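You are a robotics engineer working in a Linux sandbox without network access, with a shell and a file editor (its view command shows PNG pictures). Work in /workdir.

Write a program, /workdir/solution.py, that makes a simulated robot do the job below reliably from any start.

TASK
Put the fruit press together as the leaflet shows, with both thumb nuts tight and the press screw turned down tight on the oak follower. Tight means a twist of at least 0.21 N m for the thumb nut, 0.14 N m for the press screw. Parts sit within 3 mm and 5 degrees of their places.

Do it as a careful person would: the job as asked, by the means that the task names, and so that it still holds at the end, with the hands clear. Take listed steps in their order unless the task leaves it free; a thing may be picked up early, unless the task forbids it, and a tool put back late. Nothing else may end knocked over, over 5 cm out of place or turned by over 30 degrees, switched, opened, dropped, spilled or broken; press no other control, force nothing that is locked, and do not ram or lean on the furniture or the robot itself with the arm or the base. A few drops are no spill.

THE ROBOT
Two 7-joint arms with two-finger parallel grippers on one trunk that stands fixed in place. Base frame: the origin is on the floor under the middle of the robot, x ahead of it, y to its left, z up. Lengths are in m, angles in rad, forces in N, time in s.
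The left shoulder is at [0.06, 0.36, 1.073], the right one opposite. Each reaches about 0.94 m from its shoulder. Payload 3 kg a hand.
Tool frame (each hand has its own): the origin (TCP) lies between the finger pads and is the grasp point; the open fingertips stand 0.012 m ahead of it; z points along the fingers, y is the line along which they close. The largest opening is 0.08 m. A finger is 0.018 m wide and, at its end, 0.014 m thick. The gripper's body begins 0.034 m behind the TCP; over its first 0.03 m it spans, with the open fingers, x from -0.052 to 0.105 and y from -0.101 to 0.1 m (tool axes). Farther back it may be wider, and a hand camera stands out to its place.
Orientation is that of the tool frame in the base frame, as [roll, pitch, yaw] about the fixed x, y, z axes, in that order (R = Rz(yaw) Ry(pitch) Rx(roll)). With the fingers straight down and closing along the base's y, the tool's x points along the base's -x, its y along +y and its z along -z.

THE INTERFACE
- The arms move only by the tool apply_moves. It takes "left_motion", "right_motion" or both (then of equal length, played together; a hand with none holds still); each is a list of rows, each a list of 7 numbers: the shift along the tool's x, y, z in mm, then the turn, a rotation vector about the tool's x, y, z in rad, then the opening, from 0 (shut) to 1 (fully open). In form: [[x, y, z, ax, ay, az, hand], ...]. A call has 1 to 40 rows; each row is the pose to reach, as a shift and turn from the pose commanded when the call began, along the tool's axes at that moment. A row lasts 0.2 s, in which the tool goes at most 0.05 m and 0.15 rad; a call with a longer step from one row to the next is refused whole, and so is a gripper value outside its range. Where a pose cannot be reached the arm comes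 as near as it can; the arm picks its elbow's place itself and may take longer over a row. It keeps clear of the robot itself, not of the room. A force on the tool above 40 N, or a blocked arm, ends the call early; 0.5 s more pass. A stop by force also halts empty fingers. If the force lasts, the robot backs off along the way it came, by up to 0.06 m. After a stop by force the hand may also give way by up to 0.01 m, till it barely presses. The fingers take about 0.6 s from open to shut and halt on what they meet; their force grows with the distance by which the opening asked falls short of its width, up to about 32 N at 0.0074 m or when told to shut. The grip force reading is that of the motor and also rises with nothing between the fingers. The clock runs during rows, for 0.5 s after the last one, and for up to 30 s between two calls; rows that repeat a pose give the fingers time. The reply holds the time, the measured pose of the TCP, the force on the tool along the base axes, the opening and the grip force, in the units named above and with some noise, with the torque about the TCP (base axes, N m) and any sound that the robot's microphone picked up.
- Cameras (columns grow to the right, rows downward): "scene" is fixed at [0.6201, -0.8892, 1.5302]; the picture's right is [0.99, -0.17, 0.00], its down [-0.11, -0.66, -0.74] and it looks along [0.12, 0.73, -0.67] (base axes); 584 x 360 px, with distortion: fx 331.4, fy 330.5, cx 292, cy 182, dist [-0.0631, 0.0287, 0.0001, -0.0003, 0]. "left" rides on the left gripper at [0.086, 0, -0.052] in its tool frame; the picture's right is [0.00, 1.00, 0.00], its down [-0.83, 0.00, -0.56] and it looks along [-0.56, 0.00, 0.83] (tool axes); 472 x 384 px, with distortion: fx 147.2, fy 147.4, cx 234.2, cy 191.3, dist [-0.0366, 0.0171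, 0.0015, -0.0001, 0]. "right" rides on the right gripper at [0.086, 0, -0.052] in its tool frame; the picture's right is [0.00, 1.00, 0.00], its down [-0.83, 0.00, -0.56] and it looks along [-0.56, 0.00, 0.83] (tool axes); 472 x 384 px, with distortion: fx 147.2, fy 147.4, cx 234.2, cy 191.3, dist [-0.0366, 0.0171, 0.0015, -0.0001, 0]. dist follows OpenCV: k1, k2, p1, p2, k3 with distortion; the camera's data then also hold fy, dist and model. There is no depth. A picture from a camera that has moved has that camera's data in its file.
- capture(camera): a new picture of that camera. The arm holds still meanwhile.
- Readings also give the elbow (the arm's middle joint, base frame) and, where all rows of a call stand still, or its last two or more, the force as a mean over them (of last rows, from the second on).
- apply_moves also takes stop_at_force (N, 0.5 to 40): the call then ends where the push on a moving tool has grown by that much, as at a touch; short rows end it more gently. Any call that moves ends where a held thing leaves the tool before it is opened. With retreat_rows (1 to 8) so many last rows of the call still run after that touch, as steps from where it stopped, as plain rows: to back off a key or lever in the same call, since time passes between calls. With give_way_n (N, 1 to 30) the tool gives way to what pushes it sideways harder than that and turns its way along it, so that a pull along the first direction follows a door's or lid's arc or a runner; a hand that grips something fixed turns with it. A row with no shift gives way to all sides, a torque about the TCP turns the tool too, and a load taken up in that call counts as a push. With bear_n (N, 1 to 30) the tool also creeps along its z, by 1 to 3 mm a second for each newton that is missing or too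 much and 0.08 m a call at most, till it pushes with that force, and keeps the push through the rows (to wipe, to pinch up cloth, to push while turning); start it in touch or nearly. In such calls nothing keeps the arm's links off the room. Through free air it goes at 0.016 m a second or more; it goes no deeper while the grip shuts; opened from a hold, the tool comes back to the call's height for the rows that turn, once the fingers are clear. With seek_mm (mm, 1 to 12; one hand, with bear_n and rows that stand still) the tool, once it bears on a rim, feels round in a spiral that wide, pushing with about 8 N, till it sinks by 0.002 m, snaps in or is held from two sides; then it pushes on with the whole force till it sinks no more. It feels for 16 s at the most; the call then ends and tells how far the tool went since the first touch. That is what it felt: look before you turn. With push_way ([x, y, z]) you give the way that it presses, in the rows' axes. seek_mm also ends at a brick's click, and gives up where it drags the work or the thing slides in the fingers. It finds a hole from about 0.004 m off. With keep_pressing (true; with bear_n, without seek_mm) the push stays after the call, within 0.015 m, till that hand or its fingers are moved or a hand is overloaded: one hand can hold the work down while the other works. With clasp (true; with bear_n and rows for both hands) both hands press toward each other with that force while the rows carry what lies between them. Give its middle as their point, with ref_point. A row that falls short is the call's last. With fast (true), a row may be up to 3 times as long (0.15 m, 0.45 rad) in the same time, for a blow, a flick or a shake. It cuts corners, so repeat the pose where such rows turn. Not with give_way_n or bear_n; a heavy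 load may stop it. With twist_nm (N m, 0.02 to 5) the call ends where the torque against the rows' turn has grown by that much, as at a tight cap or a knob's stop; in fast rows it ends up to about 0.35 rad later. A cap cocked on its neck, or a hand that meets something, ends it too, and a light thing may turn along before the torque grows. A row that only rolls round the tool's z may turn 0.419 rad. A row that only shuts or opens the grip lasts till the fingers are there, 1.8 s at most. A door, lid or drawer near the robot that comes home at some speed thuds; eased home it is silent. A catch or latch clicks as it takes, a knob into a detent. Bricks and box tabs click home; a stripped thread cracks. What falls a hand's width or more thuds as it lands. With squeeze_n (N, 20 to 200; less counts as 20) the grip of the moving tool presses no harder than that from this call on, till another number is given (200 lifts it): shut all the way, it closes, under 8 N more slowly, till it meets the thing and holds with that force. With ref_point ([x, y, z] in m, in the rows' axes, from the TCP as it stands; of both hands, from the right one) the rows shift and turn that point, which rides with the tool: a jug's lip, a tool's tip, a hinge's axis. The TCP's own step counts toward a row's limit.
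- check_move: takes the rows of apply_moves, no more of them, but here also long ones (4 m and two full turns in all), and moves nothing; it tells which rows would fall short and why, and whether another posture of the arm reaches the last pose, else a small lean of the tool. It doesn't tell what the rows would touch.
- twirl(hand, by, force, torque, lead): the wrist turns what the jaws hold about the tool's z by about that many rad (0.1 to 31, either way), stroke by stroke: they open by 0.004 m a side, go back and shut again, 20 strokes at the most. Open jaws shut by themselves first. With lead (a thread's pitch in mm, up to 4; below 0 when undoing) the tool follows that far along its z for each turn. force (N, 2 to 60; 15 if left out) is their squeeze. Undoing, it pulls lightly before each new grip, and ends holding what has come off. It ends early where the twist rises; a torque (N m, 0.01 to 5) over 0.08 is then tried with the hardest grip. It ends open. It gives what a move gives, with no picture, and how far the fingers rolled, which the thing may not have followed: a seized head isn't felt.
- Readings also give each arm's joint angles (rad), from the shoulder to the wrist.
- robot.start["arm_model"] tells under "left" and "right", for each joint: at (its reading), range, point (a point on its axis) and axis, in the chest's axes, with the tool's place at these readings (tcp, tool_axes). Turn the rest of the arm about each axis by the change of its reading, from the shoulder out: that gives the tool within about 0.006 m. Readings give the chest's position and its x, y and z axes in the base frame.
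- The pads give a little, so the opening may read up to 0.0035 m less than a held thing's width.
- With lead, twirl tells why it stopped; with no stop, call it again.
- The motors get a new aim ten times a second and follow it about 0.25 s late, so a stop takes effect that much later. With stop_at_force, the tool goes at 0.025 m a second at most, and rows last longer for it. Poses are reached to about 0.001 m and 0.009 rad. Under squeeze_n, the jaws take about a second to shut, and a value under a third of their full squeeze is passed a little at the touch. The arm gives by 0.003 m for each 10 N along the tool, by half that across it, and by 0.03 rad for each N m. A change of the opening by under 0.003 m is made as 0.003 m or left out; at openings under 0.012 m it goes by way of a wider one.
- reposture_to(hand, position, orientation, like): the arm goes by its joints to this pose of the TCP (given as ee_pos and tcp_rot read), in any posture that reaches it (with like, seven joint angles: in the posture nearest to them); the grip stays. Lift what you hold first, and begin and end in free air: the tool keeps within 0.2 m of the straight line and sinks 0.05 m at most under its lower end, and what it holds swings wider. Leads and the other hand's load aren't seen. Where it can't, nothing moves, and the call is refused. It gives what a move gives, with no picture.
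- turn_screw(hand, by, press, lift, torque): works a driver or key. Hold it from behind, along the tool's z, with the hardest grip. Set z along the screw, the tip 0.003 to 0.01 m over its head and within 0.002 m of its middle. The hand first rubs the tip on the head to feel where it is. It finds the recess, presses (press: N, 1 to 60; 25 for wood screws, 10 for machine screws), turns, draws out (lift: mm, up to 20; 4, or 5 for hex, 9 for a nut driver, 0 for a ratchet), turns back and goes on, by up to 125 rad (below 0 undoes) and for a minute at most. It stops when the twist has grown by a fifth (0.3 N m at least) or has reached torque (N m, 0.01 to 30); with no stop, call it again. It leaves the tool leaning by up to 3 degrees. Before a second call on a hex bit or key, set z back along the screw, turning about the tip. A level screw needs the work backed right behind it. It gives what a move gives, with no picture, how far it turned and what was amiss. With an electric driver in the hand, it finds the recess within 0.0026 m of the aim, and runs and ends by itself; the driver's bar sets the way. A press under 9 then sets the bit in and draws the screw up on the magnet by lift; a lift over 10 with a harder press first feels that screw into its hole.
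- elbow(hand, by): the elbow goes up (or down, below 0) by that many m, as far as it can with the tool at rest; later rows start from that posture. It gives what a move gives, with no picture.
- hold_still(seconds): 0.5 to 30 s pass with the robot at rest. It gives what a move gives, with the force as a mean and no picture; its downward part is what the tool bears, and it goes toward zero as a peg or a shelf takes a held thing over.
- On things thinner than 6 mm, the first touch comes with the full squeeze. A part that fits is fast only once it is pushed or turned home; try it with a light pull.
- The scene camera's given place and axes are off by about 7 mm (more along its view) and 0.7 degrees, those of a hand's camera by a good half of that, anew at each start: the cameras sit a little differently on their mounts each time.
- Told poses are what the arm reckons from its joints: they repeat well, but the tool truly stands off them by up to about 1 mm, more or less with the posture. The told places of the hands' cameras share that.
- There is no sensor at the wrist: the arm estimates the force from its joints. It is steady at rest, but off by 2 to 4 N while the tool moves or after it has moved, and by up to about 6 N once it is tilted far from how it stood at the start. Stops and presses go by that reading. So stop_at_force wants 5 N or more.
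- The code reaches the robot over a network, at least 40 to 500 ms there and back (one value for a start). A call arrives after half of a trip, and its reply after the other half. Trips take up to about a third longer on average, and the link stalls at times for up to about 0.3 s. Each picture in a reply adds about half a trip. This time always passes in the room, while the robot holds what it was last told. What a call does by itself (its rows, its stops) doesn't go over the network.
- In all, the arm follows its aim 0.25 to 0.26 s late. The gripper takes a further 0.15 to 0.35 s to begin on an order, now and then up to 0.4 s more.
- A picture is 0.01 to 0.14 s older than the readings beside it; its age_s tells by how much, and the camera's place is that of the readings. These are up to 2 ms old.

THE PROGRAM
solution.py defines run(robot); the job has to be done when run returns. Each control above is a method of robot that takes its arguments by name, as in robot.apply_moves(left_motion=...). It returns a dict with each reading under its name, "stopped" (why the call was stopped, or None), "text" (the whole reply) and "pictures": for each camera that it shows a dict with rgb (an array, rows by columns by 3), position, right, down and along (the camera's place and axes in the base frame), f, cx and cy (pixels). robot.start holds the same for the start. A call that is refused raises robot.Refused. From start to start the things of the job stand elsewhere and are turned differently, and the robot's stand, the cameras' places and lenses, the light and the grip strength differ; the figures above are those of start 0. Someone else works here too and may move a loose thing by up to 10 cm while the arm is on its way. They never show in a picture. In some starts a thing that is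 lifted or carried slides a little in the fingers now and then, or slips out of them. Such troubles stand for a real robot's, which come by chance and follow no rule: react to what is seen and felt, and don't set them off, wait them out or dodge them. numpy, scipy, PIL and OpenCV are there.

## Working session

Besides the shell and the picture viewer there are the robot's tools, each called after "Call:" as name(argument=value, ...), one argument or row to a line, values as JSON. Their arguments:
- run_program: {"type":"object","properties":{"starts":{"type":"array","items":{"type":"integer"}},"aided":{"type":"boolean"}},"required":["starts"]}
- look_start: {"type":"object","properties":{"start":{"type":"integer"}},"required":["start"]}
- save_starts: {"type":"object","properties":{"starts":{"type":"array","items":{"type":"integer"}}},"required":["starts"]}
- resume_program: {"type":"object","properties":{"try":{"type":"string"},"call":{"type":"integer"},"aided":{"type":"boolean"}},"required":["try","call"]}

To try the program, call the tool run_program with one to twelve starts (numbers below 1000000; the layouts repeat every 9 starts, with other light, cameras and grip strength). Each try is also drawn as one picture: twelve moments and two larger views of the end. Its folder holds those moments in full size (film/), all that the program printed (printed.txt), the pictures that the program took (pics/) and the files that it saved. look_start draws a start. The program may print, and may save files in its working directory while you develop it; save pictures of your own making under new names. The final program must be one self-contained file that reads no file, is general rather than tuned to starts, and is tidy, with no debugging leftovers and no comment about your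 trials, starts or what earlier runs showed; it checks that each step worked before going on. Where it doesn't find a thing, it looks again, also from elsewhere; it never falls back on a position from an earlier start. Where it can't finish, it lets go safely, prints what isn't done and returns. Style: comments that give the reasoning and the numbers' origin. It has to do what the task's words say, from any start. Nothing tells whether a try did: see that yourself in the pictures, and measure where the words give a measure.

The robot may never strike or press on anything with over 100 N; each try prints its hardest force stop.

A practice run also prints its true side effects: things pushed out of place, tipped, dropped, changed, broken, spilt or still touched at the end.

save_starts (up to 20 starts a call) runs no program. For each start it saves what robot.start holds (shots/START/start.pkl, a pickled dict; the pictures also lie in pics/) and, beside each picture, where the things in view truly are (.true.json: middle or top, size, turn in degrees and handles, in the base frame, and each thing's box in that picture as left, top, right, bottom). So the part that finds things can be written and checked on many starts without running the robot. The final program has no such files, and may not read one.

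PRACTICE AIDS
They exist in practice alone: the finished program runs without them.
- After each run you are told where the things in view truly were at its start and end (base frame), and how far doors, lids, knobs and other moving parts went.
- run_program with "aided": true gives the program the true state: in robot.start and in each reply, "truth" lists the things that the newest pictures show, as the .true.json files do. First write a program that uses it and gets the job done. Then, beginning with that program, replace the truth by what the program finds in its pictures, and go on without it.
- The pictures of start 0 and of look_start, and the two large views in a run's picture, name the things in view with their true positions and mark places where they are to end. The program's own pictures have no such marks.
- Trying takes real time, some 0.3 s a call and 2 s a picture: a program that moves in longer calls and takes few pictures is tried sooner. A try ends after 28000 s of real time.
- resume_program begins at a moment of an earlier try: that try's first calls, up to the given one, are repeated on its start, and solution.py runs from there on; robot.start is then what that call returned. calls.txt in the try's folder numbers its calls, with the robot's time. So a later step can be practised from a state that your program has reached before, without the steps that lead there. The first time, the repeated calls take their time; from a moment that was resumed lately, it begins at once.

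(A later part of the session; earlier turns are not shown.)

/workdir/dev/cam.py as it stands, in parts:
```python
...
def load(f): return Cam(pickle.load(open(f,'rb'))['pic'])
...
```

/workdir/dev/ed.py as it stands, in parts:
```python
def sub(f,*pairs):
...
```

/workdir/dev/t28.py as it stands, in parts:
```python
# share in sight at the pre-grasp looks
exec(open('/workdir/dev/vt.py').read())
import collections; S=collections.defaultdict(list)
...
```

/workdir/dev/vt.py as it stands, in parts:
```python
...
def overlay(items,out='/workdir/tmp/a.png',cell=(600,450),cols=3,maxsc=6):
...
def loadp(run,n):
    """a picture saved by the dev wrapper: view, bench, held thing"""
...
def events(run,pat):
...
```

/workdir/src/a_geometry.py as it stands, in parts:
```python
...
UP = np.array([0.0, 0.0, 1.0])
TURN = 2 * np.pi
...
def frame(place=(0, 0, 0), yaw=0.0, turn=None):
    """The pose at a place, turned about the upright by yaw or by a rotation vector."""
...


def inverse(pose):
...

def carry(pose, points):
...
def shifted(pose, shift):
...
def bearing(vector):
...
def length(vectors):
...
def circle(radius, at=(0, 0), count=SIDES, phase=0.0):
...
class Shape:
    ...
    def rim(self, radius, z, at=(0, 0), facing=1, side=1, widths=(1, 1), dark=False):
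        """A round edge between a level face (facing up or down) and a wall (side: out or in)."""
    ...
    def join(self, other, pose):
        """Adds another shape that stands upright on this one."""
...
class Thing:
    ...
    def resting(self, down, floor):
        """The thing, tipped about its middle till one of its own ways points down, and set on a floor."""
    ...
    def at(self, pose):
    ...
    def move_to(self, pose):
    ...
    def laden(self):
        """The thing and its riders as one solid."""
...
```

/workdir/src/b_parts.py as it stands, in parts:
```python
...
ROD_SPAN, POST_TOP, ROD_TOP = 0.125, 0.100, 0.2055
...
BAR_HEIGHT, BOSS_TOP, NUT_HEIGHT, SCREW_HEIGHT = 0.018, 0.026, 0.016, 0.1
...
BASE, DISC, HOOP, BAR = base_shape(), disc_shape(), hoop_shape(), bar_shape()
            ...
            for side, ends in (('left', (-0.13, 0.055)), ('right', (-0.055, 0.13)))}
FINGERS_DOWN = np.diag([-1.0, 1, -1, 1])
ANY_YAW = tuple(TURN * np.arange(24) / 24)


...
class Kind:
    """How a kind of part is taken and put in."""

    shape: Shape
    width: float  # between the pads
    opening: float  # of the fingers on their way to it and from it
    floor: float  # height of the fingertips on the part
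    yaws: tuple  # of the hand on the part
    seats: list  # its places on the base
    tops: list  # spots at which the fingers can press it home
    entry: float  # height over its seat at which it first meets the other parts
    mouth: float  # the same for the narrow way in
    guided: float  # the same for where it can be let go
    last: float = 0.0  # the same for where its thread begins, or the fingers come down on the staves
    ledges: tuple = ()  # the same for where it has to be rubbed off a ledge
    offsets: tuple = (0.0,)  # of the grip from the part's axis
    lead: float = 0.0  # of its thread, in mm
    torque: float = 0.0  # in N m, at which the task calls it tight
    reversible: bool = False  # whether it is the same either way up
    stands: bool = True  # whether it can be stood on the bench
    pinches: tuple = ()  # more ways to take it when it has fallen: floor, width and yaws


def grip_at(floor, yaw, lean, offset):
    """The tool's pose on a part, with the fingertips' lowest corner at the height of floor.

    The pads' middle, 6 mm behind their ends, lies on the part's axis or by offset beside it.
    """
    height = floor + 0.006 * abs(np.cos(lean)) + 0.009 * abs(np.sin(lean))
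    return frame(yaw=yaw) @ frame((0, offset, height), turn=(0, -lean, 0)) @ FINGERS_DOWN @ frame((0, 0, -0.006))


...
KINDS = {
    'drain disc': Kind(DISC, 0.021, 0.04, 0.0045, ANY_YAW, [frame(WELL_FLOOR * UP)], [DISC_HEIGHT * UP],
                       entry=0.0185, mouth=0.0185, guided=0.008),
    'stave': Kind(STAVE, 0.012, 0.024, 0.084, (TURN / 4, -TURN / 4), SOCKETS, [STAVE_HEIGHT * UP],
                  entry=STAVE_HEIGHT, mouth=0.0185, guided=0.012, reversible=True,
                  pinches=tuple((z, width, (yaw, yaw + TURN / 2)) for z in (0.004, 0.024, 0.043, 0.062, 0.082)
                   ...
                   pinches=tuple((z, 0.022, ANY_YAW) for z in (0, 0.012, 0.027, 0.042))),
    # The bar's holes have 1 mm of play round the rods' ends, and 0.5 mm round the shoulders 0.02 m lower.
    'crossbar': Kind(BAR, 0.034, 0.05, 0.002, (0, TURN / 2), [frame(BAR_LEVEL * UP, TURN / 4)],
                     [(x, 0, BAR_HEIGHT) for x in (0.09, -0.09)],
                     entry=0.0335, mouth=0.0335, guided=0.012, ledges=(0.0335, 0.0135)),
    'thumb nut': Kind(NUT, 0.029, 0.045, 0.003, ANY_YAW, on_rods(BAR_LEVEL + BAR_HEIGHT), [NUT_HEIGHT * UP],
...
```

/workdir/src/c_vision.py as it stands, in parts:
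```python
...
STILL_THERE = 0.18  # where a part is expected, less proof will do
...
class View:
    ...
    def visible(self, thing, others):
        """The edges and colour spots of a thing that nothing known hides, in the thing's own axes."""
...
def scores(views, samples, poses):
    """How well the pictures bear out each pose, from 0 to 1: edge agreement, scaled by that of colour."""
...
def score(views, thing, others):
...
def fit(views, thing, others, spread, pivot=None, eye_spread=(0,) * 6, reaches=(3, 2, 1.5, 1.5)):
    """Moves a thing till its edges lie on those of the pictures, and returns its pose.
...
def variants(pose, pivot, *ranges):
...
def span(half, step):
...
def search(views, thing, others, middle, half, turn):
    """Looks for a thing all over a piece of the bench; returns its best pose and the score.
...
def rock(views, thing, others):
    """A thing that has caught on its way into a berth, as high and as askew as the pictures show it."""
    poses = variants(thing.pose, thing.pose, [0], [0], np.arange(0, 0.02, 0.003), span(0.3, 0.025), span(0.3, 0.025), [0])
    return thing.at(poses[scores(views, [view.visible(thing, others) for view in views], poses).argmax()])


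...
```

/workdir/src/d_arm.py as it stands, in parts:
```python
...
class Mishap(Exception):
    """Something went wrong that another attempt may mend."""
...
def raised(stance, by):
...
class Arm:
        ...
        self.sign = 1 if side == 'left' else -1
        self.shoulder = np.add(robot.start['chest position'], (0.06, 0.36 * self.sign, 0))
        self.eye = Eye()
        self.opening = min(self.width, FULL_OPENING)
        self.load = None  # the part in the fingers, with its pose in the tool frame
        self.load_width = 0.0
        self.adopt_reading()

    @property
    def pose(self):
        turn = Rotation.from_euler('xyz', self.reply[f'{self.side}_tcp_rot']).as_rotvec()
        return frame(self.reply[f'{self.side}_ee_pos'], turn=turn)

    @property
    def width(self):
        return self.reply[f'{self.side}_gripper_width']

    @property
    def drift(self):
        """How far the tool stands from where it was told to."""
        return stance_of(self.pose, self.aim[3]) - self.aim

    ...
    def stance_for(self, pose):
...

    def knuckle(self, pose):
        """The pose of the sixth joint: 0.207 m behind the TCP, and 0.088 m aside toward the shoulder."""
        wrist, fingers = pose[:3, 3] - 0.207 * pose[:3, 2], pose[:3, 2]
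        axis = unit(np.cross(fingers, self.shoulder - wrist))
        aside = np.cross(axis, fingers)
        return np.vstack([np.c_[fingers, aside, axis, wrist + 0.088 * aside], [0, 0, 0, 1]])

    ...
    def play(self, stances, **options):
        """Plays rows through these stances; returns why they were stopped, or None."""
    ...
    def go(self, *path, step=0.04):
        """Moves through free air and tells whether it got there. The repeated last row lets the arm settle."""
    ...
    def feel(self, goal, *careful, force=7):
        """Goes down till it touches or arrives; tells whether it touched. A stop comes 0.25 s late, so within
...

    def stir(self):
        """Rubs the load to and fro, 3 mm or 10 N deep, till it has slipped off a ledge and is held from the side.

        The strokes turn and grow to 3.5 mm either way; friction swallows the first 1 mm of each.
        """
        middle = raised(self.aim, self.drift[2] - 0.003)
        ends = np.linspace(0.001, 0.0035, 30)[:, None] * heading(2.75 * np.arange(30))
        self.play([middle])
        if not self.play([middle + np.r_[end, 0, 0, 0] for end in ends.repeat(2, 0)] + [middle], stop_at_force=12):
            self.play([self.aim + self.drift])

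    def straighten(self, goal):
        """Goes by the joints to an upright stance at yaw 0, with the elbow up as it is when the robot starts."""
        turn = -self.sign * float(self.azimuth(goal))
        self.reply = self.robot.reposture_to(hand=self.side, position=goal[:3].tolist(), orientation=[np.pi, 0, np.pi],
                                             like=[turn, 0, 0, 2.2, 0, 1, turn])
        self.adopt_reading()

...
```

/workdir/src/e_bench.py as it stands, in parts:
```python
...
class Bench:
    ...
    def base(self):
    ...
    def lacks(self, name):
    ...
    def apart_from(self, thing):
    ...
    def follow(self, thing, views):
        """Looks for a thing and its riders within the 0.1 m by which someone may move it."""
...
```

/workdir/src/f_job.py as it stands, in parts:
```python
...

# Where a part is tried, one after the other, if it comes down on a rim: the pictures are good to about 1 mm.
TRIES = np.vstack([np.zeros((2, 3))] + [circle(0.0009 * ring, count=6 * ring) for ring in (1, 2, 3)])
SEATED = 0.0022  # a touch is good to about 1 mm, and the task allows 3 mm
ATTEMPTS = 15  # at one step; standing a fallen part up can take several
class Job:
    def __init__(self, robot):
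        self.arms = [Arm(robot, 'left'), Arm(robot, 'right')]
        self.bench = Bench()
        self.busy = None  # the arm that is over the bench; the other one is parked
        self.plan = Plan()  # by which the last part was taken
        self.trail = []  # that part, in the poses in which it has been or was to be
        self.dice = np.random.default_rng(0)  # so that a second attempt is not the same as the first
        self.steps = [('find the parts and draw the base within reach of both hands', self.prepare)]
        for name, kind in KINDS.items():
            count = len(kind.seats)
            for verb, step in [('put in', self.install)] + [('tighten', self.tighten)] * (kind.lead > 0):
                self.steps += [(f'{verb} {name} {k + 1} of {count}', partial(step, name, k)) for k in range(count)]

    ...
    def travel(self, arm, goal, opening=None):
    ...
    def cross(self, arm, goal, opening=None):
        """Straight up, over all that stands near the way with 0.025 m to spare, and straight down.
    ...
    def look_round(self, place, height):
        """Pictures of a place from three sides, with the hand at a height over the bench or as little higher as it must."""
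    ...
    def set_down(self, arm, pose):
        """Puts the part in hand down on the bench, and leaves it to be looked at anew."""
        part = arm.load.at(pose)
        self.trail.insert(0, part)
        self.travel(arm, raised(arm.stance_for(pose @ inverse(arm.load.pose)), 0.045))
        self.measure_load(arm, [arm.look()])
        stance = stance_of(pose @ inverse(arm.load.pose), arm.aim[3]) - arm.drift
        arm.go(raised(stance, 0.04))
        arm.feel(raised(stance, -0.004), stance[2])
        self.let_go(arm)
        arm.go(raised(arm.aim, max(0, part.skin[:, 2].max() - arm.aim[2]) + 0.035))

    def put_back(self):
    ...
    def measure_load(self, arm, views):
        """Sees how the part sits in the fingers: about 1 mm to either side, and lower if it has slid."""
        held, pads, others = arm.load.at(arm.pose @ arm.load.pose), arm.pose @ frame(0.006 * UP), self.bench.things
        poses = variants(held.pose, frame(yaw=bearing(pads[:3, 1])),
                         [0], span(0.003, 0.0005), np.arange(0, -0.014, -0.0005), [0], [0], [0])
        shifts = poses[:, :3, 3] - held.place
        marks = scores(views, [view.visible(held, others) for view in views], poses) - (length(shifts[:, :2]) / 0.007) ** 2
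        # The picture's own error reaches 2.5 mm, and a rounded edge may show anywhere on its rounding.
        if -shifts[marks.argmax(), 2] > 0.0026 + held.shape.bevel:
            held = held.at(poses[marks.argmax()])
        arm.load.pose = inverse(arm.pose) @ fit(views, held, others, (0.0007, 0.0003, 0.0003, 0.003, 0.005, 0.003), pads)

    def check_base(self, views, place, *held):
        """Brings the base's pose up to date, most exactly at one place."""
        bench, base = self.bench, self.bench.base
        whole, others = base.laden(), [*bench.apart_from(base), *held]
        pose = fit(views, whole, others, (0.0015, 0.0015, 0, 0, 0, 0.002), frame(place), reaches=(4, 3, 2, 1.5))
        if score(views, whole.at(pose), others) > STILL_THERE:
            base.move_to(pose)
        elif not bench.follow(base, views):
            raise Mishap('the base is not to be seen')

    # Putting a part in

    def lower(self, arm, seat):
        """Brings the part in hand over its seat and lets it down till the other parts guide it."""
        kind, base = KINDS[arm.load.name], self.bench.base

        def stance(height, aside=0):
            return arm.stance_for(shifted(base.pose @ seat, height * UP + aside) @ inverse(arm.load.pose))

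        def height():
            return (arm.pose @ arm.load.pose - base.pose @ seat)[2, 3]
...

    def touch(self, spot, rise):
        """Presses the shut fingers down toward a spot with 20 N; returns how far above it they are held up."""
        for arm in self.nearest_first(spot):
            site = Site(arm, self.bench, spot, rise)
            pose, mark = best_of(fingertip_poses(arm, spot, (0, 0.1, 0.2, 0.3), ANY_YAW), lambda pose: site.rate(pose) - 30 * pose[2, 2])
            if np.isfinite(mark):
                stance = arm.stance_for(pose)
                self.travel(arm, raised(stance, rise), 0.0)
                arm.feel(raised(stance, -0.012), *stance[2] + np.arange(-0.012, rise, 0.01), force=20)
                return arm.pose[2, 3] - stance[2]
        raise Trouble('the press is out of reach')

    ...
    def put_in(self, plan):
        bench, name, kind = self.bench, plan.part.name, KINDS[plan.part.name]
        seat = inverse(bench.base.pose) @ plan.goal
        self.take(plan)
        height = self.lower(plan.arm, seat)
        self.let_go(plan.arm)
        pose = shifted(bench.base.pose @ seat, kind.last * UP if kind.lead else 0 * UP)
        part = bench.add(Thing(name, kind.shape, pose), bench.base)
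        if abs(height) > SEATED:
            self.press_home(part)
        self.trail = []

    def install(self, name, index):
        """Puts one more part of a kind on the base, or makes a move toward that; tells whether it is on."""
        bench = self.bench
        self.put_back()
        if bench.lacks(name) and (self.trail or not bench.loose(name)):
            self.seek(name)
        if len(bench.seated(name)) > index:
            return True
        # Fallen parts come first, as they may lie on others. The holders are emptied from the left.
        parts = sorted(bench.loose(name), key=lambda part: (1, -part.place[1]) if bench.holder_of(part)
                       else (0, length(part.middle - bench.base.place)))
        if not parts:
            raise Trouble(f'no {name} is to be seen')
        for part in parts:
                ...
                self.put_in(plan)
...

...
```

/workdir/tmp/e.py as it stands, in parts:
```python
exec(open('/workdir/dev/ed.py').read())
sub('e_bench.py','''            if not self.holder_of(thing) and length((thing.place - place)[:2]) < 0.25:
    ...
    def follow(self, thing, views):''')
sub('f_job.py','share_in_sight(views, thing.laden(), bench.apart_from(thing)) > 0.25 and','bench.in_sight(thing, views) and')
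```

Call:
run_program(
  starts=[24,26,32,39,43],
)

```text
start 24: the program ran to its end; ended at 876 s after 380 calls; force stops 0; side effects: none; picture: runs/029_start24/film.png
truly, at the start (base frame, m): press base middle [0.773, -0.078, 0.843], turned -95.0 degrees; pierced drain disc middle [0.908, 0.356, 0.748], turned -85.0 degrees; basket stave middle [0.664, 0.262, 0.8], turned -102.0 degrees; basket stave middle [0.651, 0.202, 0.8], turned -102.0 degrees; basket stave middle [0.715, 0.251, 0.8], turned -102.0 degrees; basket stave middle [0.702, 0.191, 0.8], turned -102.0 degrees; basket stave middle [0.766, 0.24, 0.8], turned -102.0 degrees; basket stave middle [0.753, 0.18, 0.8], turned -102.0 degrees; basket stave middle [0.661, -0.289, 0.8], turned -90.0 degrees; basket stave middle [0.66, -0.351, 0.8], turned -90.0 degrees; basket stave middle [0.713, -0.289, 0.8], turned -90.0 degrees; basket stave middle [0.712, -0.351, 0.8], turned -90.0 degrees; basket stave middle [0.765, -0.289, 0.8], turned -90.0 degrees; black hoop middle [0.904, 0.18, 0.75], turned -92.0 degrees; oak follower middle [0.869, -0.316, 0.799], turned -88.0 degrees; red crossbar middle [0.856, -0.448, 0.753], turned -1.0 degrees
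truly, at the end (base frame, m): press base middle [0.675, -0.065, 0.843], turned -93.0 degrees; pierced drain disc middle [0.908, 0.356, 0.748], turned -85.0 degrees; basket stave middle [0.664, 0.262, 0.8], turned -102.0 degrees; basket stave middle [0.651, 0.202, 0.8], turned -102.0 degrees; basket stave middle [0.715, 0.251, 0.8], turned -102.0 degrees; basket stave middle [0.702, 0.191, 0.8], turned -102.0 degrees; basket stave middle [0.766, 0.24, 0.8], turned -102.0 degrees; basket stave middle [0.753, 0.18, 0.8], turned -102.0 degrees; basket stave middle [0.661, -0.289, 0.8], turned -90.0 degrees; basket stave middle [0.66, -0.351, 0.8], turned -90.0 degrees; basket stave middle [0.713, -0.289, 0.8], turned -90.0 degrees; basket stave middle [0.712, -0.351, 0.8], turned -90.0 degrees; basket stave middle [0.765, -0.289, 0.8], turned -90.0 degrees; black hoop middle [0.904, 0.18, 0.75], turned -92.0 degrees; oak follower middle [0.869, -0.316, 0.799], turned -88.0 degrees; red crossbar middle [0.689, -0.066, 0.925], turned -93.0 degrees
put in sleeve 1 of 2: the sleeve does not go in
put in sleeve 1 of 2: the sleeve does not go in
put in sleeve 1 of 2: the sleeve does not go in
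put in sleeve 1 of 2: the sleeve does not go in
put in sleeve 2 of 2: the sleeve does not go in
put in sleeve 2 of 2: the sleeve does not go in
1:7
calls 380 sim 875.4 real 1330

start 26: the program ran to its end; ended at 1652 s after 605 calls; force stops 0; side effects: none; picture: runs/029_start26/film.png
truly, at the start (base frame, m): press base middle [0.807, 0.118, 0.843], turned -78.0 degrees; pierced drain disc middle [0.854, 0.593, 0.748], turned -104.0 degrees; basket stave middle [0.587, 0.35, 0.8], turned -75.0 degrees; basket stave middle [0.603, 0.29, 0.8], turned -75.0 degrees; basket stave middle [0.637, 0.363, 0.8], turned -75.0 degrees; basket stave middle [0.653, 0.303, 0.8], turned -75.0 degrees; basket stave middle [0.688, 0.376, 0.8], turned -75.0 degrees; basket stave middle [0.703, 0.316, 0.8], turned -75.0 degrees; basket stave middle [0.711, -0.115, 0.8], turned -101.0 degrees; basket stave middle [0.698, -0.176, 0.8], turned -101.0 degrees; basket stave middle [0.762, -0.125, 0.8], turned -101.0 degrees; basket stave middle [0.749, -0.186, 0.8], turned -101.0 degrees; basket stave middle [0.813, -0.136, 0.8], turned -101.0 degrees; black hoop middle [0.848, 0.404, 0.75], turned -84.0 degrees; oak follower middle [0.92, -0.119, 0.799], turned -83.0 degrees; red crossbar middle [0.819, -0.279, 0.753], turned 9.0 degrees
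truly, at the end (base frame, m): press base middle [0.666, 0.103, 0.843], turned -76.0 degrees; pierced drain disc middle [0.854, 0.593, 0.748], turned -104.0 degrees; basket stave middle [0.587, 0.35, 0.8], turned -75.0 degrees; basket stave middle [0.603, 0.29, 0.8], turned -75.0 degrees; basket stave middle [0.637, 0.363, 0.8], turned -75.0 degrees; basket stave middle [0.653, 0.303, 0.8], turned -75.0 degrees; basket stave middle [0.688, 0.376, 0.8], turned -75.0 degrees; basket stave middle [0.703, 0.316, 0.8], turned -75.0 degrees; basket stave middle [0.711, -0.115, 0.8], turned -101.0 degrees; basket stave middle [0.698, -0.176, 0.8], turned -101.0 degrees; basket stave middle [0.762, -0.125, 0.8], turned -101.0 degrees; basket stave middle [0.749, -0.186, 0.8], turned -101.0 degrees; basket stave middle [0.813, -0.136, 0.8], turned -101.0 degrees; black hoop middle [0.848, 0.404, 0.75], turned -84.0 degrees; oak follower middle [0.92, -0.119, 0.799], turned -83.0 degrees; red crossbar middle [0.68, 0.107, 0.925], turned 104.0 degrees
put in crossbar 1 of 1: the crossbar has been moved
put in crossbar 1 of 1: the crossbar has been moved
2:0 1:1 2:1 1:0 1:0 1:1 1:1
put in crossbar 1 of 1: the crossbar does not go in

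put in crossbar 1 of 1: the crossbar does not go in

put in crossbar 1 of 1: the base is not to be seen

put in crossbar 1 of 1: the base is not to be seen

put in crossbar 1 of 1: the base is not to be seen

put in crossbar 1 of 1: the base is not to be seen

put in crossbar 1 of 1: the base is not to be seen

put in crossbar 1 of 1: the crossbar slipped out of the fingers
calls 605 sim 1652.2 real 3183

start 32: the program ran to its end; ended at 1568 s after 462 calls; force stops 7, the hardest at 76 N; side effects: none; picture: runs/029_start32/film.png
truly, at the start (base frame, m): press base middle [0.779, -0.075, 0.843], turned -103.0 degrees; pierced drain disc middle [0.908, 0.369, 0.748], turned -105.0 degrees; basket stave middle [0.633, 0.207, 0.8], turned -83.0 degrees; basket stave middle [0.64, 0.146, 0.8], turned -83.0 degrees; basket stave middle [0.684, 0.213, 0.8], turned -83.0 degrees; basket stave middle [0.692, 0.152, 0.8], turned -83.0 degrees; basket stave middle [0.736, 0.219, 0.8], turned -83.0 degrees; basket stave middle [0.743, 0.158, 0.8], turned -83.0 degrees; basket stave middle [0.635, -0.312, 0.8], turned -96.0 degrees; basket stave middle [0.628, -0.374, 0.8], turned -96.0 degrees; basket stave middle [0.686, -0.318, 0.8], turned -96.0 degrees; basket stave middle [0.679, -0.38, 0.8], turned -96.0 degrees; basket stave middle [0.738, -0.324, 0.8], turned -96.0 degrees; black hoop middle [0.883, 0.201, 0.75], turned -88.0 degrees; oak follower middle [0.913, -0.334, 0.799], turned -92.0 degrees; red crossbar middle [0.798, -0.454, 0.753], turned -3.0 degrees
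truly, at the end (base frame, m): press base middle [0.666, -0.069, 0.843], turned -107.0 degrees; pierced drain disc middle [0.908, 0.369, 0.748], turned -105.0 degrees; basket stave middle [0.633, 0.207, 0.8], turned -83.0 degrees; basket stave middle [0.64, 0.146, 0.8], turned -83.0 degrees; basket stave middle [0.684, 0.213, 0.8], turned -83.0 degrees; basket stave middle [0.692, 0.152, 0.8], turned -83.0 degrees; basket stave middle [0.736, 0.219, 0.8], turned -83.0 degrees; basket stave middle [0.743, 0.158, 0.8], turned -83.0 degrees; basket stave middle [0.635, -0.312, 0.8], turned -96.0 degrees; basket stave middle [0.628, -0.374, 0.8], turned -96.0 degrees; basket stave middle [0.686, -0.318, 0.8], turned -96.0 degrees; basket stave middle [0.679, -0.38, 0.8], turned -96.0 degrees; basket stave middle [0.738, -0.324, 0.8], turned -96.0 degrees; black hoop middle [0.883, 0.201, 0.75], turned -88.0 degrees; oak follower middle [0.913, -0.334, 0.799], turned -92.0 degrees; red crossbar middle [0.676, -0.073, 0.946], turned 74.0 degrees
1:-0 1:-0 1:0 2:8
put in crossbar 1 of 1: the crossbar does not go in
put in crossbar 1 of 1: the right hand was stopped on its way: stopped in row 2 (right hand): the force on the tool passed its limit at 48 N (the readings are from after the stop); the commanded pose is now the measured one
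put in crossbar 1 of 1: the right hand was stopped on its way: stopped in row 3 (right hand): the force on the tool passed its limit at 47 N (the readings are from after the stop); the commanded pose is now the measured one

put in crossbar 1 of 1: the right hand was stopped on its way: stopped in row 2 (right hand): the force on the tool passed its limit at 40 N (the readings are from after the stop); the commanded pose is now the measured one
put in crossbar 1 of 1: the right hand was stopped on its way: stopped in row 3 (right hand): the force on the tool passed its limit at 49 N (the readings are from after the stop); the commanded pose is now the measured one
put in crossbar 1 of 1: the right hand was stopped on its way: stopped in row 3 (right hand): the force on the tool passed its limit at 62 N (the readings are from after the stop); the commanded pose is now the measured one
put in crossbar 1 of 1: the right hand was stopped on its way: stopped in row 3 (right hand): the force on the tool passed its limit at 48 N (the readings are from after the stop); the commanded pose is now the measured one
put in crossbar 1 of 1: the right hand was stopped on its way: stopped in row 3 (right hand): the force on the tool passed its limit at 76 N (the readings are from after the stop); the commanded pose is now the measured one
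put in crossbar 1 of 1: the crossbar slipped out of the fingers
Stopped: no crossbar is to be seen.
Not done: put in crossbar 1 of 1.
calls 462 sim 1567.7 real 3980

start 39: the program ran to its end; ended at 490 s after 168 calls; force stops 0; side effects: none; picture: runs/029_start39/film.png
truly, at the start (base frame, m): press base middle [0.814, -0.129, 0.843], turned -95.0 degrees; pierced drain disc middle [0.942, 0.291, 0.748], turned -99.0 degrees; basket stave middle [0.664, 0.158, 0.8], turned -97.0 degrees; basket stave middle [0.656, 0.096, 0.8], turned -97.0 degrees; basket stave middle [0.715, 0.152, 0.8], turned -97.0 degrees; basket stave middle [0.708, 0.09, 0.8], turned -97.0 degrees; basket stave middle [0.767, 0.146, 0.8], turned -97.0 degrees; basket stave middle [0.76, 0.085, 0.8], turned -97.0 degrees; basket stave middle [0.62, -0.374, 0.8], turned -100.0 degrees; basket stave middle [0.609, -0.435, 0.8], turned -100.0 degrees; basket stave middle [0.671, -0.383, 0.8], turned -100.0 degrees; basket stave middle [0.66, -0.444, 0.8], turned -100.0 degrees; basket stave middle [0.723, -0.392, 0.8], turned -100.0 degrees; black hoop middle [0.897, 0.11, 0.75], turned -97.0 degrees; oak follower middle [0.867, -0.418, 0.799], turned -96.0 degrees; red crossbar middle [0.698, -0.532, 0.753], turned -7.0 degrees
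truly, at the end (base frame, m): press base middle [0.654, -0.107, 0.843], turned -93.0 degrees; pierced drain disc middle [0.942, 0.291, 0.748], turned -99.0 degrees; basket stave middle [0.664, 0.158, 0.8], turned -97.0 degrees; basket stave middle [0.656, 0.096, 0.8], turned -97.0 degrees; basket stave middle [0.715, 0.152, 0.8], turned -97.0 degrees; basket stave middle [0.708, 0.09, 0.8], turned -97.0 degrees; basket stave middle [0.767, 0.146, 0.8], turned -97.0 degrees; basket stave middle [0.76, 0.085, 0.8], turned -97.0 degrees; basket stave middle [0.62, -0.374, 0.8], turned -100.0 degrees; basket stave middle [0.609, -0.435, 0.8], turned -100.0 degrees; basket stave middle [0.671, -0.383, 0.8], turned -100.0 degrees; basket stave middle [0.66, -0.444, 0.8], turned -100.0 degrees; basket stave middle [0.723, -0.392, 0.8], turned -100.0 degrees; black hoop middle [0.897, 0.11, 0.75], turned -97.0 degrees; oak follower middle [0.867, -0.418, 0.799], turned -96.0 degrees; red crossbar middle [0.668, -0.107, 0.925], turned 87.0 degrees
1:2
put in crossbar 1 of 1: the crossbar slipped out of the fingers
calls 168 sim 489.5 real 912

start 43: the program ran to its end; ended at 574 s after 211 calls; force stops 0; side effects: none; picture: runs/029_start43/film.png
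truly, at the start (base frame, m): press base middle [0.74, -0.011, 0.843], turned -92.0 degrees; pierced drain disc middle [0.892, 0.417, 0.748], turned -84.0 degrees; basket stave middle [0.632, 0.252, 0.8], turned -76.0 degrees; basket stave middle [0.647, 0.191, 0.8], turned -76.0 degrees; basket stave middle [0.683, 0.264, 0.8], turned -76.0 degrees; basket stave middle [0.697, 0.204, 0.8], turned -76.0 degrees; basket stave middle [0.733, 0.276, 0.8], turned -76.0 degrees; basket stave middle [0.748, 0.216, 0.8], turned -76.0 degrees; basket stave middle [0.621, -0.216, 0.8], turned -91.0 degrees; basket stave middle [0.62, -0.278, 0.8], turned -91.0 degrees; basket stave middle [0.673, -0.217, 0.8], turned -91.0 degrees; basket stave middle [0.672, -0.279, 0.8], turned -91.0 degrees; basket stave middle [0.725, -0.218, 0.8], turned -91.0 degrees; black hoop middle [0.922, 0.246, 0.75], turned -82.0 degrees; oak follower middle [0.828, -0.247, 0.799], turned -84.0 degrees; red crossbar middle [0.783, -0.412, 0.753], turned 3.0 degrees
truly, at the end (base frame, m): press base middle [0.66, -0.016, 0.843], turned -93.0 degrees; pierced drain disc middle [0.892, 0.417, 0.748], turned -84.0 degrees; basket stave middle [0.632, 0.252, 0.8], turned -76.0 degrees; basket stave middle [0.647, 0.191, 0.8], turned -76.0 degrees; basket stave middle [0.683, 0.264, 0.8], turned -76.0 degrees; basket stave middle [0.697, 0.204, 0.8], turned -76.0 degrees; basket stave middle [0.733, 0.276, 0.8], turned -76.0 degrees; basket stave middle [0.748, 0.216, 0.8], turned -76.0 degrees; basket stave middle [0.621, -0.216, 0.8], turned -91.0 degrees; basket stave middle [0.62, -0.278, 0.8], turned -91.0 degrees; basket stave middle [0.673, -0.217, 0.8], turned -91.0 degrees; basket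 stave middle [0.672, -0.279, 0.8], turned -91.0 degrees; basket stave middle [0.725, -0.218, 0.8], turned -91.0 degrees; black hoop middle [0.922, 0.246, 0.75], turned -82.0 degrees; oak follower middle [0.828, -0.247, 0.799], turned -84.0 degrees; red crossbar middle [0.674, -0.018, 0.925], turned 87.0 degrees
1:-0 2:0 1:0 1:7 1:7 2:1 1:0 1:1 1:1
calls 211 sim 573.9 real 1411
```

```bash
cd /workdir && cat > dev/bar.sh <<'E'
#!/bin/bash
for s in "${@:2}"; do echo -n == $s; awk '/ERR/{f=1} f' runs/$1_start$s/log.txt | grep -E "ERR|stirred|felt|inhand|\] base" | sed 's/  */ /g; s/\[ /[/g; s/crossbar//; s/[][]//g' | awk '/ERR/{printf "\n%s ERR %s %s %s:", $1,$4,$5,$6; n=0} n<10&&/inhand/{printf " in(%s %s %s|%s %s)",$4,$5,$6,$8,$10} n<10&&/base/{printf " b(%s %s %s)",$4,$5,$9} n<10&&/stirred/{printf " S(%s %s %s|%s)",$4,$5,$6,$9;n++} n<10&&/felt/{printf " %s%d",substr($4,1,1),$7;n++}' | awk 'length>150' | head -5 | cut -c1-330; echo; done
E
chmod +x dev/bar.sh; dev/bar.sh 029 26 32 39 43
```

```text
== 2695 ERR -0. -0. -0.: in(0.2 -0.1 0.|2. 0.76) b(0.4 0. -0.) F34 S(0.9 1.4 34.3|4.) F14 S(0.2 1.1 14.5|-2.) T14 b(0.1 0.1 -0.) F34 S(0.4 -0.9 31.3|-2.) F14 S(0.4 -0.8 10.|-3.) F0
132 ERR 0.4 1.2 1.2: in(-0.1 -0. 0.|-1. 0.32) b(0.3 0.1 0.) F34 S(-1.2 0.6 30.9|-4.) F14 S(-1.1 -0.4 14.6|1.) T14 b(-0.3 -0.3 -0.) F34 S(-0.8 0.4 31.|1.) F14 S(-0.5 0.6 11.2|-2.) T0
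206 ERR -1. -1.1 -1.4: in(0.5 0.2 -0.5|3. 0.37) b(-0.1 0. 0.) F32 S(1.6 -0.9 30.3|-1.) T14 S(1.4 -0.9 14.6|-2.) T13 b(-2.5 0.1 -0.) F34 S(2.2 -3.5 32.9|16.) T22 S(1.9 -2.5 22.3|8.) T22
293 ERR 0. -0. -0.: in(-0.3 -0.2 0.2|2. 0.76) b(-0.3 -0. -0.) F34 S(0.4 -0.9 29.8|26.) T24 S(0.2 -3.2 21.4|48.) T21 b(-0.7 0.2 0.) F32 S(0.3 1.1 35.6|-7.) T34 S(-0.1 2.7 32.3|-7.) T15
513 ERR 0. -0. -0.: in(0.4 0.3 0.3|0. 0.77) b(0.1 0. 0.) F34 S(-0.6 1.2 33.9|1.) T34 S(-0.1 -0.9 33.7|2.) T33 b(-0.2 0. 0.) F33 S(0. -1. 31.7|13.) T21 S(0.3 -0.6 21.|18.) T21

== 32106 ERR -1.1 -0.6 -3.3: in(0.1 -0. 0.1|2. 0.34) b(0.5 -0.4 -0.) F32 S(-0.4 1.2 29.1|-4.) T25 S(-0.3 1. 23.|-2.) T14 b(0.8 0.6 0.) F34 S(-0.5 -0.1 31.1|7.) T21 S(-0.3 -0.8 19.3|-0.) T7
131 ERR 1. -1.1 -2.6: in(0. -0.1 0.|0. 0.33) b(2.2 0.3 -0.) F34 S(-0.6 -0.7 30.5|10.) T25 S(-0.3 1.2 21.6|-0.) T12 b(0.6 0.4 0.) F33 S(-0.4 -0.8 30.2|12.) T24 S(-0.3 -0.5 22.8|14.) T22
224 ERR -0. -0. 0.: in(-0.2 -0.1 0.2|-0. 0.8) b(-0.8 -0.3 -0.) F34 S(0.7 -1.1 31.7|-4.) T25 S(0.2 -1.6 23.1|-2.) T22 b(-0.6 0.3 0.) F22 S(0.5 2.8 23.|-39.) T22 S(0.4 2.6 22.2|-37.) T22

== 3980 ERR -1.5 -1. -3.: in(-1.2 -0. -0.5|-3. 0.37) b(0.2 0.5 -0.) F34 S(-1.5 2. 31.1|-9.) T22 S(-1.2 0.8 20.7|-7.) T15 b(0.5 0.1 -0.) F33 S(-2. 1.1 30.2|-5.) T30 S(-1.7 0.9 30.|-2.) T29

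== 4378 ERR 0.4 1. 3.4: in(0.3 -0.1 0.1|3. 0.51) b(0.3 0.7 0.) F33 S(0.9 -0.8 30.2|1.) T14 S(0.7 -0.7 13.7|-0.) T13 b(-0.6 -0.4 -0.) F33 S(0.9 -0. 30.6|6.) F14 S(0.7 0.3 10.7|6.) F0
145 ERR 0.9 0.7 -0.6: in(0.1 0. -0.|-1. 0.48) b(0. -0.2 -0.) F34 S(-0.2 -0.8 30.9|-0.) F14 S(-0.2 -0.5 14.4|-0.) T14 b(-0.9 -0.5 0.) F33 S(-0. -1. 29.8|-0.) F15 S(-0.1 -0.5 11.7|-0.) T0
```

```bash
cd /workdir && export OMP_NUM_THREADS=1; cat > dev/t27.py <<'E'
exec(open('/workdir/dev/vt.py').read())
R=[]
for d in sorted(glob.glob('/workdir/runs/02[3457]_*')):
    run=os.path.basename(d); ev=events(run,'lower crossbar|look|apply|felt crossbar|=====')
    k=next((i for i,(n,a) in enumerate(ev) if 'lower crossbar' in a),None)
    if k is None: continue
    look=None; pos=None; ok=None; piv=0
    for n,a in ev[k+1:]:
        if '=====' in a: break
        if 'look' in a and look is None: look=n
        if 'apply' in a: pos=np.array(eval(re.search(r'\[[^]]*\]',a).group()))
        if 'felt' in a:
            x=[float(t) for t in re.sub(r'[][]',' ',a).split()[3:]]
            if 16<x[2]<31: piv=1
            if x[2]<3: ok=x; break
    if ok is None or piv: continue
    v,b,held=loadp(run,look); base=b.base; prior=base.pose
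    whole,others=base.laden(),[*b.apart_from(base),held]
    p1=fit([v],whole,others,(0.0015,0.0015,0,0,0,0.002),frame(held.place),reaches=(4,3,2,1.5))
    p2=fit([v],base,[t for t in b.things if t is not base]+[held],(0.0015,0.0015,0,0,0,0.002),frame(held.place),reaches=(4,3,2,1.5))
    pads=v.hand.pose@frame(0.006*UP); h2=fit([v],held,b.things,(0.0007,0.0003,0.0003,0.003,0.005,0.003),pads)
    ax=frame(yaw=bearing(v.hand.pose[:3,0]))[:3,:3]
    row=np.r_[[((pos-v.hand.place+h[:3,3]-p[:3,3])@ax)[:2] for h in (held.pose,h2) for p in (prior,p1,p2)]].ravel()*1000
    print(run,row.round(1)); R.append(row)
R=np.array(R); print(R.mean(0).round(2)); print(R.std(0).round(2))
E
python dev/t27.py
```

```text
023_start18 [-1.8  0.2 -2.1  1.9 -1.6  0.9 -1.7  0.1 -2.   1.8 -1.5  0.8]
023_start19 [ 0.1 -0.6 -0.1  0.3  0.6 -0.  -0.1 -0.7 -0.2  0.1  0.5 -0.2]
023_start20 [-3.2  0.5 -1.6  0.1 -2.   0.2 -2.7  0.4 -1.  -0.1 -1.5  0. ]
023_start21 [-0.5  0.2 -0.3  0.5 -0.5  1.9 -0.9  0.2 -0.6  0.5 -0.8  1.8]
023_start22 [ 0.5 -0.6  1.3  0.8  0.8 -0.   0.1 -1.   1.   0.3  0.4 -0.4]
023_start23 [ 1.1 -0.7  1.2 -0.1  1.6 -0.7  0.7 -0.9  0.8 -0.3  1.2 -0.9]
024_start25 [-2.9 -0.6 -2.5 -0.5 -2.7 -0.8 -3.  -0.6 -2.6 -0.5 -2.7 -0.8]
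024_start27 [-1.  -1.3 -0.9  0.9 -0.1  0.5 -1.2 -1.5 -1.1  0.7 -0.4  0.3]
024_start28 [-0.7  0.2 -0.3  0.3 -0.2  0.1  0.5  0.3  0.9  0.3  1.   0.1]
024_start29 [-2.3  0.  -2.2 -0.1 -2.3  0.  -2.7  0.3 -2.6  0.2 -2.7  0.3]
024_start30 [-1.6 -0.9 -0.6  0.4 -0.7  0.2 -1.8 -1.1 -0.8  0.2 -0.9  0.1]
024_start31 [-0.5  0.9  0.7  0.2  0.   1.1 -1.   0.7  0.2 -0.  -0.5  0.8]
025_start34 [ 0.3  0.6  0.5 -0.1  0.5  0.6  0.   0.4  0.3 -0.2  0.2  0.4]
025_start40 [1.5 0.7 0.9 0.8 2.  0.4 1.3 1.  0.7 1.1 1.8 0.7]
025_start41 [-0.9  0.7  0.1  0.2 -0.5  0.4 -1.3  0.8 -0.4  0.3 -1.   0.5]
027_start44 [0.6 0.6 0.3 1.1 0.6 0.6 0.6 0.  0.3 0.5 0.6 0. ]
027_start45 [-0.8  0.2 -0.2  0.4 -0.8  0.2 -1.1  0.  -0.6  0.2 -1.1  0. ]
027_start50 [-1.4 -0.1 -1.   0.  -0.8  0.2 -0.9  0.1 -0.5  0.2 -0.3  0.4]
[-0.74  0.01 -0.37  0.4  -0.34  0.32 -0.84 -0.08 -0.46  0.31 -0.43  0.23]
[1.27 0.64 1.12 0.54 1.22 0.59 1.22 0.7  1.07 0.51 1.21 0.61]
```

```bash
cd /workdir && export OMP_NUM_THREADS=1; cat > dev/t28.py <<'E'
exec(open('/workdir/dev/vt.py').read())
from collections import defaultdict
R=defaultdict(list)
for d in sorted(glob.glob('/workdir/runs/'+(sys.argv[1] if len(sys.argv)>1 else '02[4578]')+'_*')):
    run=os.path.basename(d); cur=None
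    for n,a in events(run,r'\] lower|apply|felt|=====|!!!!!'):
        if a.startswith('lower'):
            name=a[6:a.index('[')].strip(); st=[float(t) for t in re.findall(r'\[([^]]*)\]',a)[1].split()]; cur=dict(name=name,yaw=st[3],ps=[])
        elif cur and 'apply' in a: pos=np.array(eval(re.search(r'\[[^]]*\]',a).group()))
        elif cur and 'felt' in a:
            x=[float(t) for t in re.findall(r'\[([^]]*)\]',a)[0].split()]
            if name=='stave' and 'False' in a and x[2]>20: continue
            cur['ps'].append(pos)
            if x[2]<1000*KINDS[name].guided:
                ps=cur['ps']; R[name].append(np.r_[len(ps),((ps[-1]-np.mean(ps[:2],0))@frame(yaw=cur['yaw']+np.pi)[:3,:3])[:2]*1000]); cur=None
        else: cur=None
for k,v in R.items():
    v=np.array(v); print(k,len(v),np.bincount(v[:,0].astype(int))[1:]); w=v[v[:,0]>2]
    if len(w): print('   ',w[:,1:].mean(0).round(2),w[:,1:].std(0).round(2),' '.join(f'{int(a)}:{b:.1f},{c:.1f}' for a,b,c in w if a>7))
E
python dev/t28.py
```

```text
drain disc 26 [26]
stave 287 [247  24   3   2   5   1   2   0   1   0   0   0   0   0   0   0   0   0   0   0   1   0   0   0   0   0   0   0   0   1]
    [-0.12 -0.03] [1.17 0.53] 9:-2.7,-0.4 21:-2.1,-0.3 30:2.8,0.8
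hoop 27 [27]
follower 26 [26]
sleeve 63 [56  2  0  0  1  0  1  2  0  0  0  0  0  0  0  0  0  0  0  0  0  0  0  0  0  0  0  0  1]
    [-0.66  0.42] [1.23 0.8 ] 8:-0.1,1.7 8:-2.3,-0.6 29:1.0,0.7
crossbar 85 [13  2 47  4  0 12  0  0  1  0  0  2  0  0  2  0  0  0  0  0  1  0  0  0  0  0  0  0  0  0  0  0  0  0  0  1]
    [0.25 0.15] [1.01 0.69] 9:0.9,1.7 36:-2.7,-0.8 12:3.2,0.5 21:2.7,0.3 15:0.1,-0.9 15:0.9,1.3 12:0.0,-1.0
thumb nut 49 [37  6  0  0  1  1  1  0  0  0  0  1  0  1  1]
    [-0.03 -0.26] [0.9  0.75] 14:0.8,-0.6 15:-0.2,-1.3 12:-1.8,-0.3
press screw 23 [23]
```

```bash
cd /workdir && export OMP_NUM_THREADS=1; cat > tmp/e1.py <<'E'
exec(open('/workdir/dev/ed.py').read())
s=open('/workdir/src/d_arm.py').read()
a=s.index("    def stir(self):"); b=s.index("    def straighten(self")
open('/workdir/src/d_arm.py','w').write(s[:a]+s[b:])
sub('d_arm.py',"""    @property
    def drift(self):""","""    @property
    def held(self):
        return self.load.at(self.pose @ self.load.pose)

    @property
    def drift(self):""",
"""    def knuckle(self, pose):""","""    def stance_to_hold(self, pose):
        return self.stance_for(pose @ inverse(self.load.pose))

    def knuckle(self, pose):""")
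sub('b_parts.py', """    ledges: tuple = ()  # the same for where it has to be rubbed off a ledge
""","",
"""    # The bar's holes have 1 mm of play round the rods' ends, and 0.5 mm round the shoulders 0.02 m lower.
""","",
"""[(x, 0, BAR_HEIGHT) for x in (0.09, -0.09)],
                     entry=0.0335, mouth=0.0335, guided=0.012, ledges=(0.0335, 0.0135)),""",
"""[(x, 0, BAR_HEIGHT) for x in (0.09, -0.09)], entry=0.034, mouth=0.014, guided=0.012),""")
sub('c_vision.py',"np.arange(0, 0.02, 0.003), span(0.3, 0.025)","np.arange(0, 0.035, 0.003), span(0.3, 0.025)")
s=open('/workdir/src/f_job.py').read()
a=s.index("    def lower(self, arm, seat):"); b=s.index("    def touch(self, spot, rise):")
s=s[:a]+'''    def hover(self, arm, seat):
        """Brings the part in hand over its seat. As part and base are then measured in one picture,
        the camera's and the arm's errors drop out."""
        seated = arm.load.at(self.bench.base.pose @ seat)
        self.trail.append(seated)
        self.travel(arm, raised(arm.stance_to_hold(seated.pose), KINDS[seated.name].entry + 0.018))
        views = [arm.look()]
        self.measure_load(arm, views)
        self.check_base(views, arm.held.place, arm.held)

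    def lower(self, arm, seat):
        """Lets the part in hand down till the other parts guide it; returns its height over the seat."""
        kind, base = KINDS[arm.load.name], self.bench.base

        def stance(height, aside=0):
            return arm.stance_to_hold(shifted(base.pose @ seat, height * UP + aside))

        def height():
            return (arm.held.pose - base.pose @ seat)[2, 3]

        self.hover(arm, seat)
        tries = list(carry(frame(yaw=arm.aim[3]), TRIES))
        while tries:
            start = min(height(), kind.entry + 0.006)
            # A stave halts once more over its socket, for a picture from close by.
            goal = kind.mouth + 0.006 if start > kind.mouth + 0.03 else kind.last - 0.003
            arm.go(stance(start, tries[0]) - arm.drift)
            touched = arm.feel(raised(arm.aim, goal - start), *(stance(z)[2] for z in (kind.entry, kind.mouth, kind.last)))
            if height() < kind.guided:
                return height()
            if touched or goal < kind.mouth:
                arm.go(raised(arm.aim, max(kind.mouth - height(), 0) + 0.006))
                tries.pop(0)
            if tries and not tries[0].any():
                self.check_base([arm.look()], arm.held.place, arm.held)
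        raise Mishap(f'the {arm.load.name} does not go in')

    def lower_bar(self, arm, seat):
        """Works the bar down both rods, past their tops and their shoulders; returns its height over the seat.

        If one end alone is caught, that is not felt: the bar pivots in the pads, and would jam at 0.09 rad.
        So it goes only 4 mm past each ledge, and a picture tells whether both ends have followed.
        """
        kind, base, holes = KINDS['crossbar'], self.bench.base, circle(ROD_SPAN, count=2)

        def offsets():
            return carry(inverse(base.pose @ seat) @ arm.held.pose, holes) - holes

        def stance(ends):
            turn = np.cross((1, 0, 0), ends[0] - ends[1]) / (2 * ROD_SPAN)
            return arm.stance_to_hold(base.pose @ seat @ frame(ends.mean(0), turn=turn))

        if arm.held.tilt > 0.03:
            # It may hang on one rod, from which it only comes off when level.
            level = arm.held.resting(-UP, carry(arm.held.pose, holes)[:, 2].max())
            arm.go(arm.stance_to_hold(level.pose), step=0.001)
        self.hover(arm, seat)
        aims, pivot = np.zeros((2, 3)), 0.0
        for ledge in kind.entry, kind.mouth:
            below = (ledge - 0.004) * UP
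            for aside in TRIES:
                ends = offsets()
                caught = ends[:, 2] > ledge - 0.002
                aims = aims if caught.all() else ends * (1, 1, 0)
                if not caught.any() or abs(pivot) > 0.2:
                    break
                if caught.all():
                    arm.go(stance(aims + aside + (ends[:, 2].max() + 0.003) * UP))
                    arm.feel(stance(aims + aside + below), stance(aims + below)[2])
                else:
                    # The caught end is rubbed to and fro while it is pressed level with the other.
                    shares = np.linspace(0, 1, 37)[:, None, None]
                    rubs = caught[:, None] * (0.002, 0.0035, 0) * np.sin(TURN * shares * (2, 3, 0))
                    arm.play([stance(step) for step in ends + shares * (aims + below - ends) + rubs])
                pivot += self.measure_pivot(arm)
            if offsets()[:, 2].max() > ledge - 0.002:
                raise Mishap('the crossbar does not go on')
        arm.feel(stance(aims - 0.003 * UP), stance(aims)[2])
        return offsets()[:, 2].max()

'''+s[b:]
open('/workdir/src/f_job.py','w').write(s)
sub('f_job.py',"""# Where a part is tried, one after the other, if it comes down on a rim: the pictures are good to about 1 mm.
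TRIES = np.vstack([np.zeros((2, 3))] + [circle(0.0009 * ring, count=6 * ring) for ring in (1, 2, 3)])
""","""# Where a part is tried, one after the other, if it comes down on a rim. The pictures are good to about
# 1.2 mm along the camera's view (x) and 0.7 mm across it, and the tightest fit leaves 0.5 mm all round.
TRIES = np.vstack([np.zeros((2, 3))] + [circle(0.0009 * ring, count=6 * ring) for ring in (1, 2, 3, 4)])
TRIES = TRIES[np.argsort(length(TRIES / (1.2, 0.7, 1)))[:44]]
""",
"        height = self.lower(plan.arm, seat)", "        height = (self.lower_bar if kind.shape is BAR else self.lower)(plan.arm, seat)",
"raised(arm.stance_for(pose @ inverse(arm.load.pose)), 0.045)","raised(arm.stance_to_hold(pose), 0.045)",
"held, pads, others = arm.load.at(arm.pose @ arm.load.pose), arm.pose @ frame(0.006 * UP), self.bench.things",
"held, pads, others = arm.held, arm.pose @ PADS, self.bench.things",
"""    def check_base(self, views, place, *held):""", """    def measure_pivot(self, arm):
        \"\"\"Sees and returns how far the part has turned between the pads since it was last measured.\"\"\"
        view, pads, angles = arm.look(), arm.pose @ PADS, span(0.12, 0.002)
        poses = variants(arm.held.pose, pads, [0], [0], [0], [0], angles, [0])
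        best = scores([view], [view.visible(arm.held, [])], poses).argmax()
        arm.load.pose = inverse(arm.pose) @ poses[best]
        return angles[best]

    def check_base(self, views, place, *held):""",
"""        if score(views, whole.at(pose), others) > STILL_THERE:
            base.move_to(pose)
        elif not bench.follow(base, views):
            raise Mishap('the base is not to be seen')
""","""        self.base_lost = False
        if score(views, whole.at(pose), others) > STILL_THERE:
            base.move_to(pose)
        elif not bench.follow(base, views):
            self.base_lost = True
            raise Mishap('the base is not to be seen')
""",
"""        self.dice =""","""        self.base_lost = False  # whether the last picture failed to show the base
        self.dice =""",
"""        self.put_back()
        if bench.lacks(name)""","""        self.put_back()
        if self.base_lost:
            self.check_base(self.look_round(bench.base.place, 0.3), bench.base.place)
        if bench.lacks(name)""")
sub('b_parts.py',"""FINGERS_DOWN = np.diag([-1.0, 1, -1, 1])
""","""FINGERS_DOWN = np.diag([-1.0, 1, -1, 1])
PADS = frame(0.006 * UP)  # the middle of what the pads grip with, in the tool frame
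""","@ FINGERS_DOWN @ frame((0, 0, -0.006))","@ FINGERS_DOWN @ inverse(PADS)")
E
python tmp/e1.py; cat > dev/t29.py <<'E'
exec(open('/workdir/dev/vt.py').read())
items=[]
for run in ['029_start32','029_start39','027_start43','025_start39','024_start32','024_start26','024_start25','029_start43']:
    out=[]
    for n,_ in events(run,'look'):
        v,b,held=loadp(run,n)
        if held and held.name=='crossbar':
            pads,angles=v.hand.pose@PADS,span(0.12,0.002); poses=variants(held.pose,pads,[0],[0],[0],[0],angles,[0])
            m=scores([v],[v.visible(held,[])],poses); k=m.argmax(); p=fit([v],held.at(poses[k]),[],(0,0,0,0,0.005,0.003),pads,reaches=(2,1.5))
            a=Rotation.from_matrix((inverse(pads)@p@inverse(held.pose)@pads)[:3,:3]).as_rotvec()[1]
            out.append(f'{n}:{angles[k]*1000:.0f}/{a*1000:.0f}({m[k]:.2f},{m[abs(angles-angles[k])>0.02].max():.2f})')
            if len(out)==2: items.append((v,[held.at(poses[k])],[]))
            if len(out)>7: break
    print(run,*out)
overlay(items,cell=(200,300),cols=8,maxsc=3)
E
python dev/t29.py
```

```text
029_start32 65:-2/0(0.60,0.59) 80:-28/-24(0.61,0.59) 95:-14/-12(0.60,0.55) 108:52/54(0.56,0.51) 120:46/45(0.51,0.48) 133:72/75(0.54,0.50) 146:78/81(0.51,0.47) 200:50/50(0.28,0.28)
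029_start39 67:-36/-35(0.57,0.56) 82:-46/-46(0.44,0.44) 94:4/3(0.11,0.10)
027_start43 435:-4/-4(0.66,0.64) 439:-120/-120(0.26,0.25)
025_start39 531:-14/-13(0.65,0.63) 535:-102/-101(0.64,0.62)
024_start32 317:-6/-6(0.64,0.61) 321:76/77(0.52,0.49)
024_start26 270:-16/-15(0.36,0.35) 274:18/18(0.56,0.53)
024_start25 442:-62/-60(0.32,0.29) 446:-10/-8(0.63,0.60)
029_start43 65:2/3(0.66,0.64) 80:0/4(0.65,0.63) 92:-6/-7(0.63,0.62) 107:-30/-29(0.62,0.61) 119:-8/-9(0.67,0.63) 132:-48/-51(0.64,0.63) 147:-96/-94(0.59,0.58) 157:-16/-14(0.60,0.59)
```

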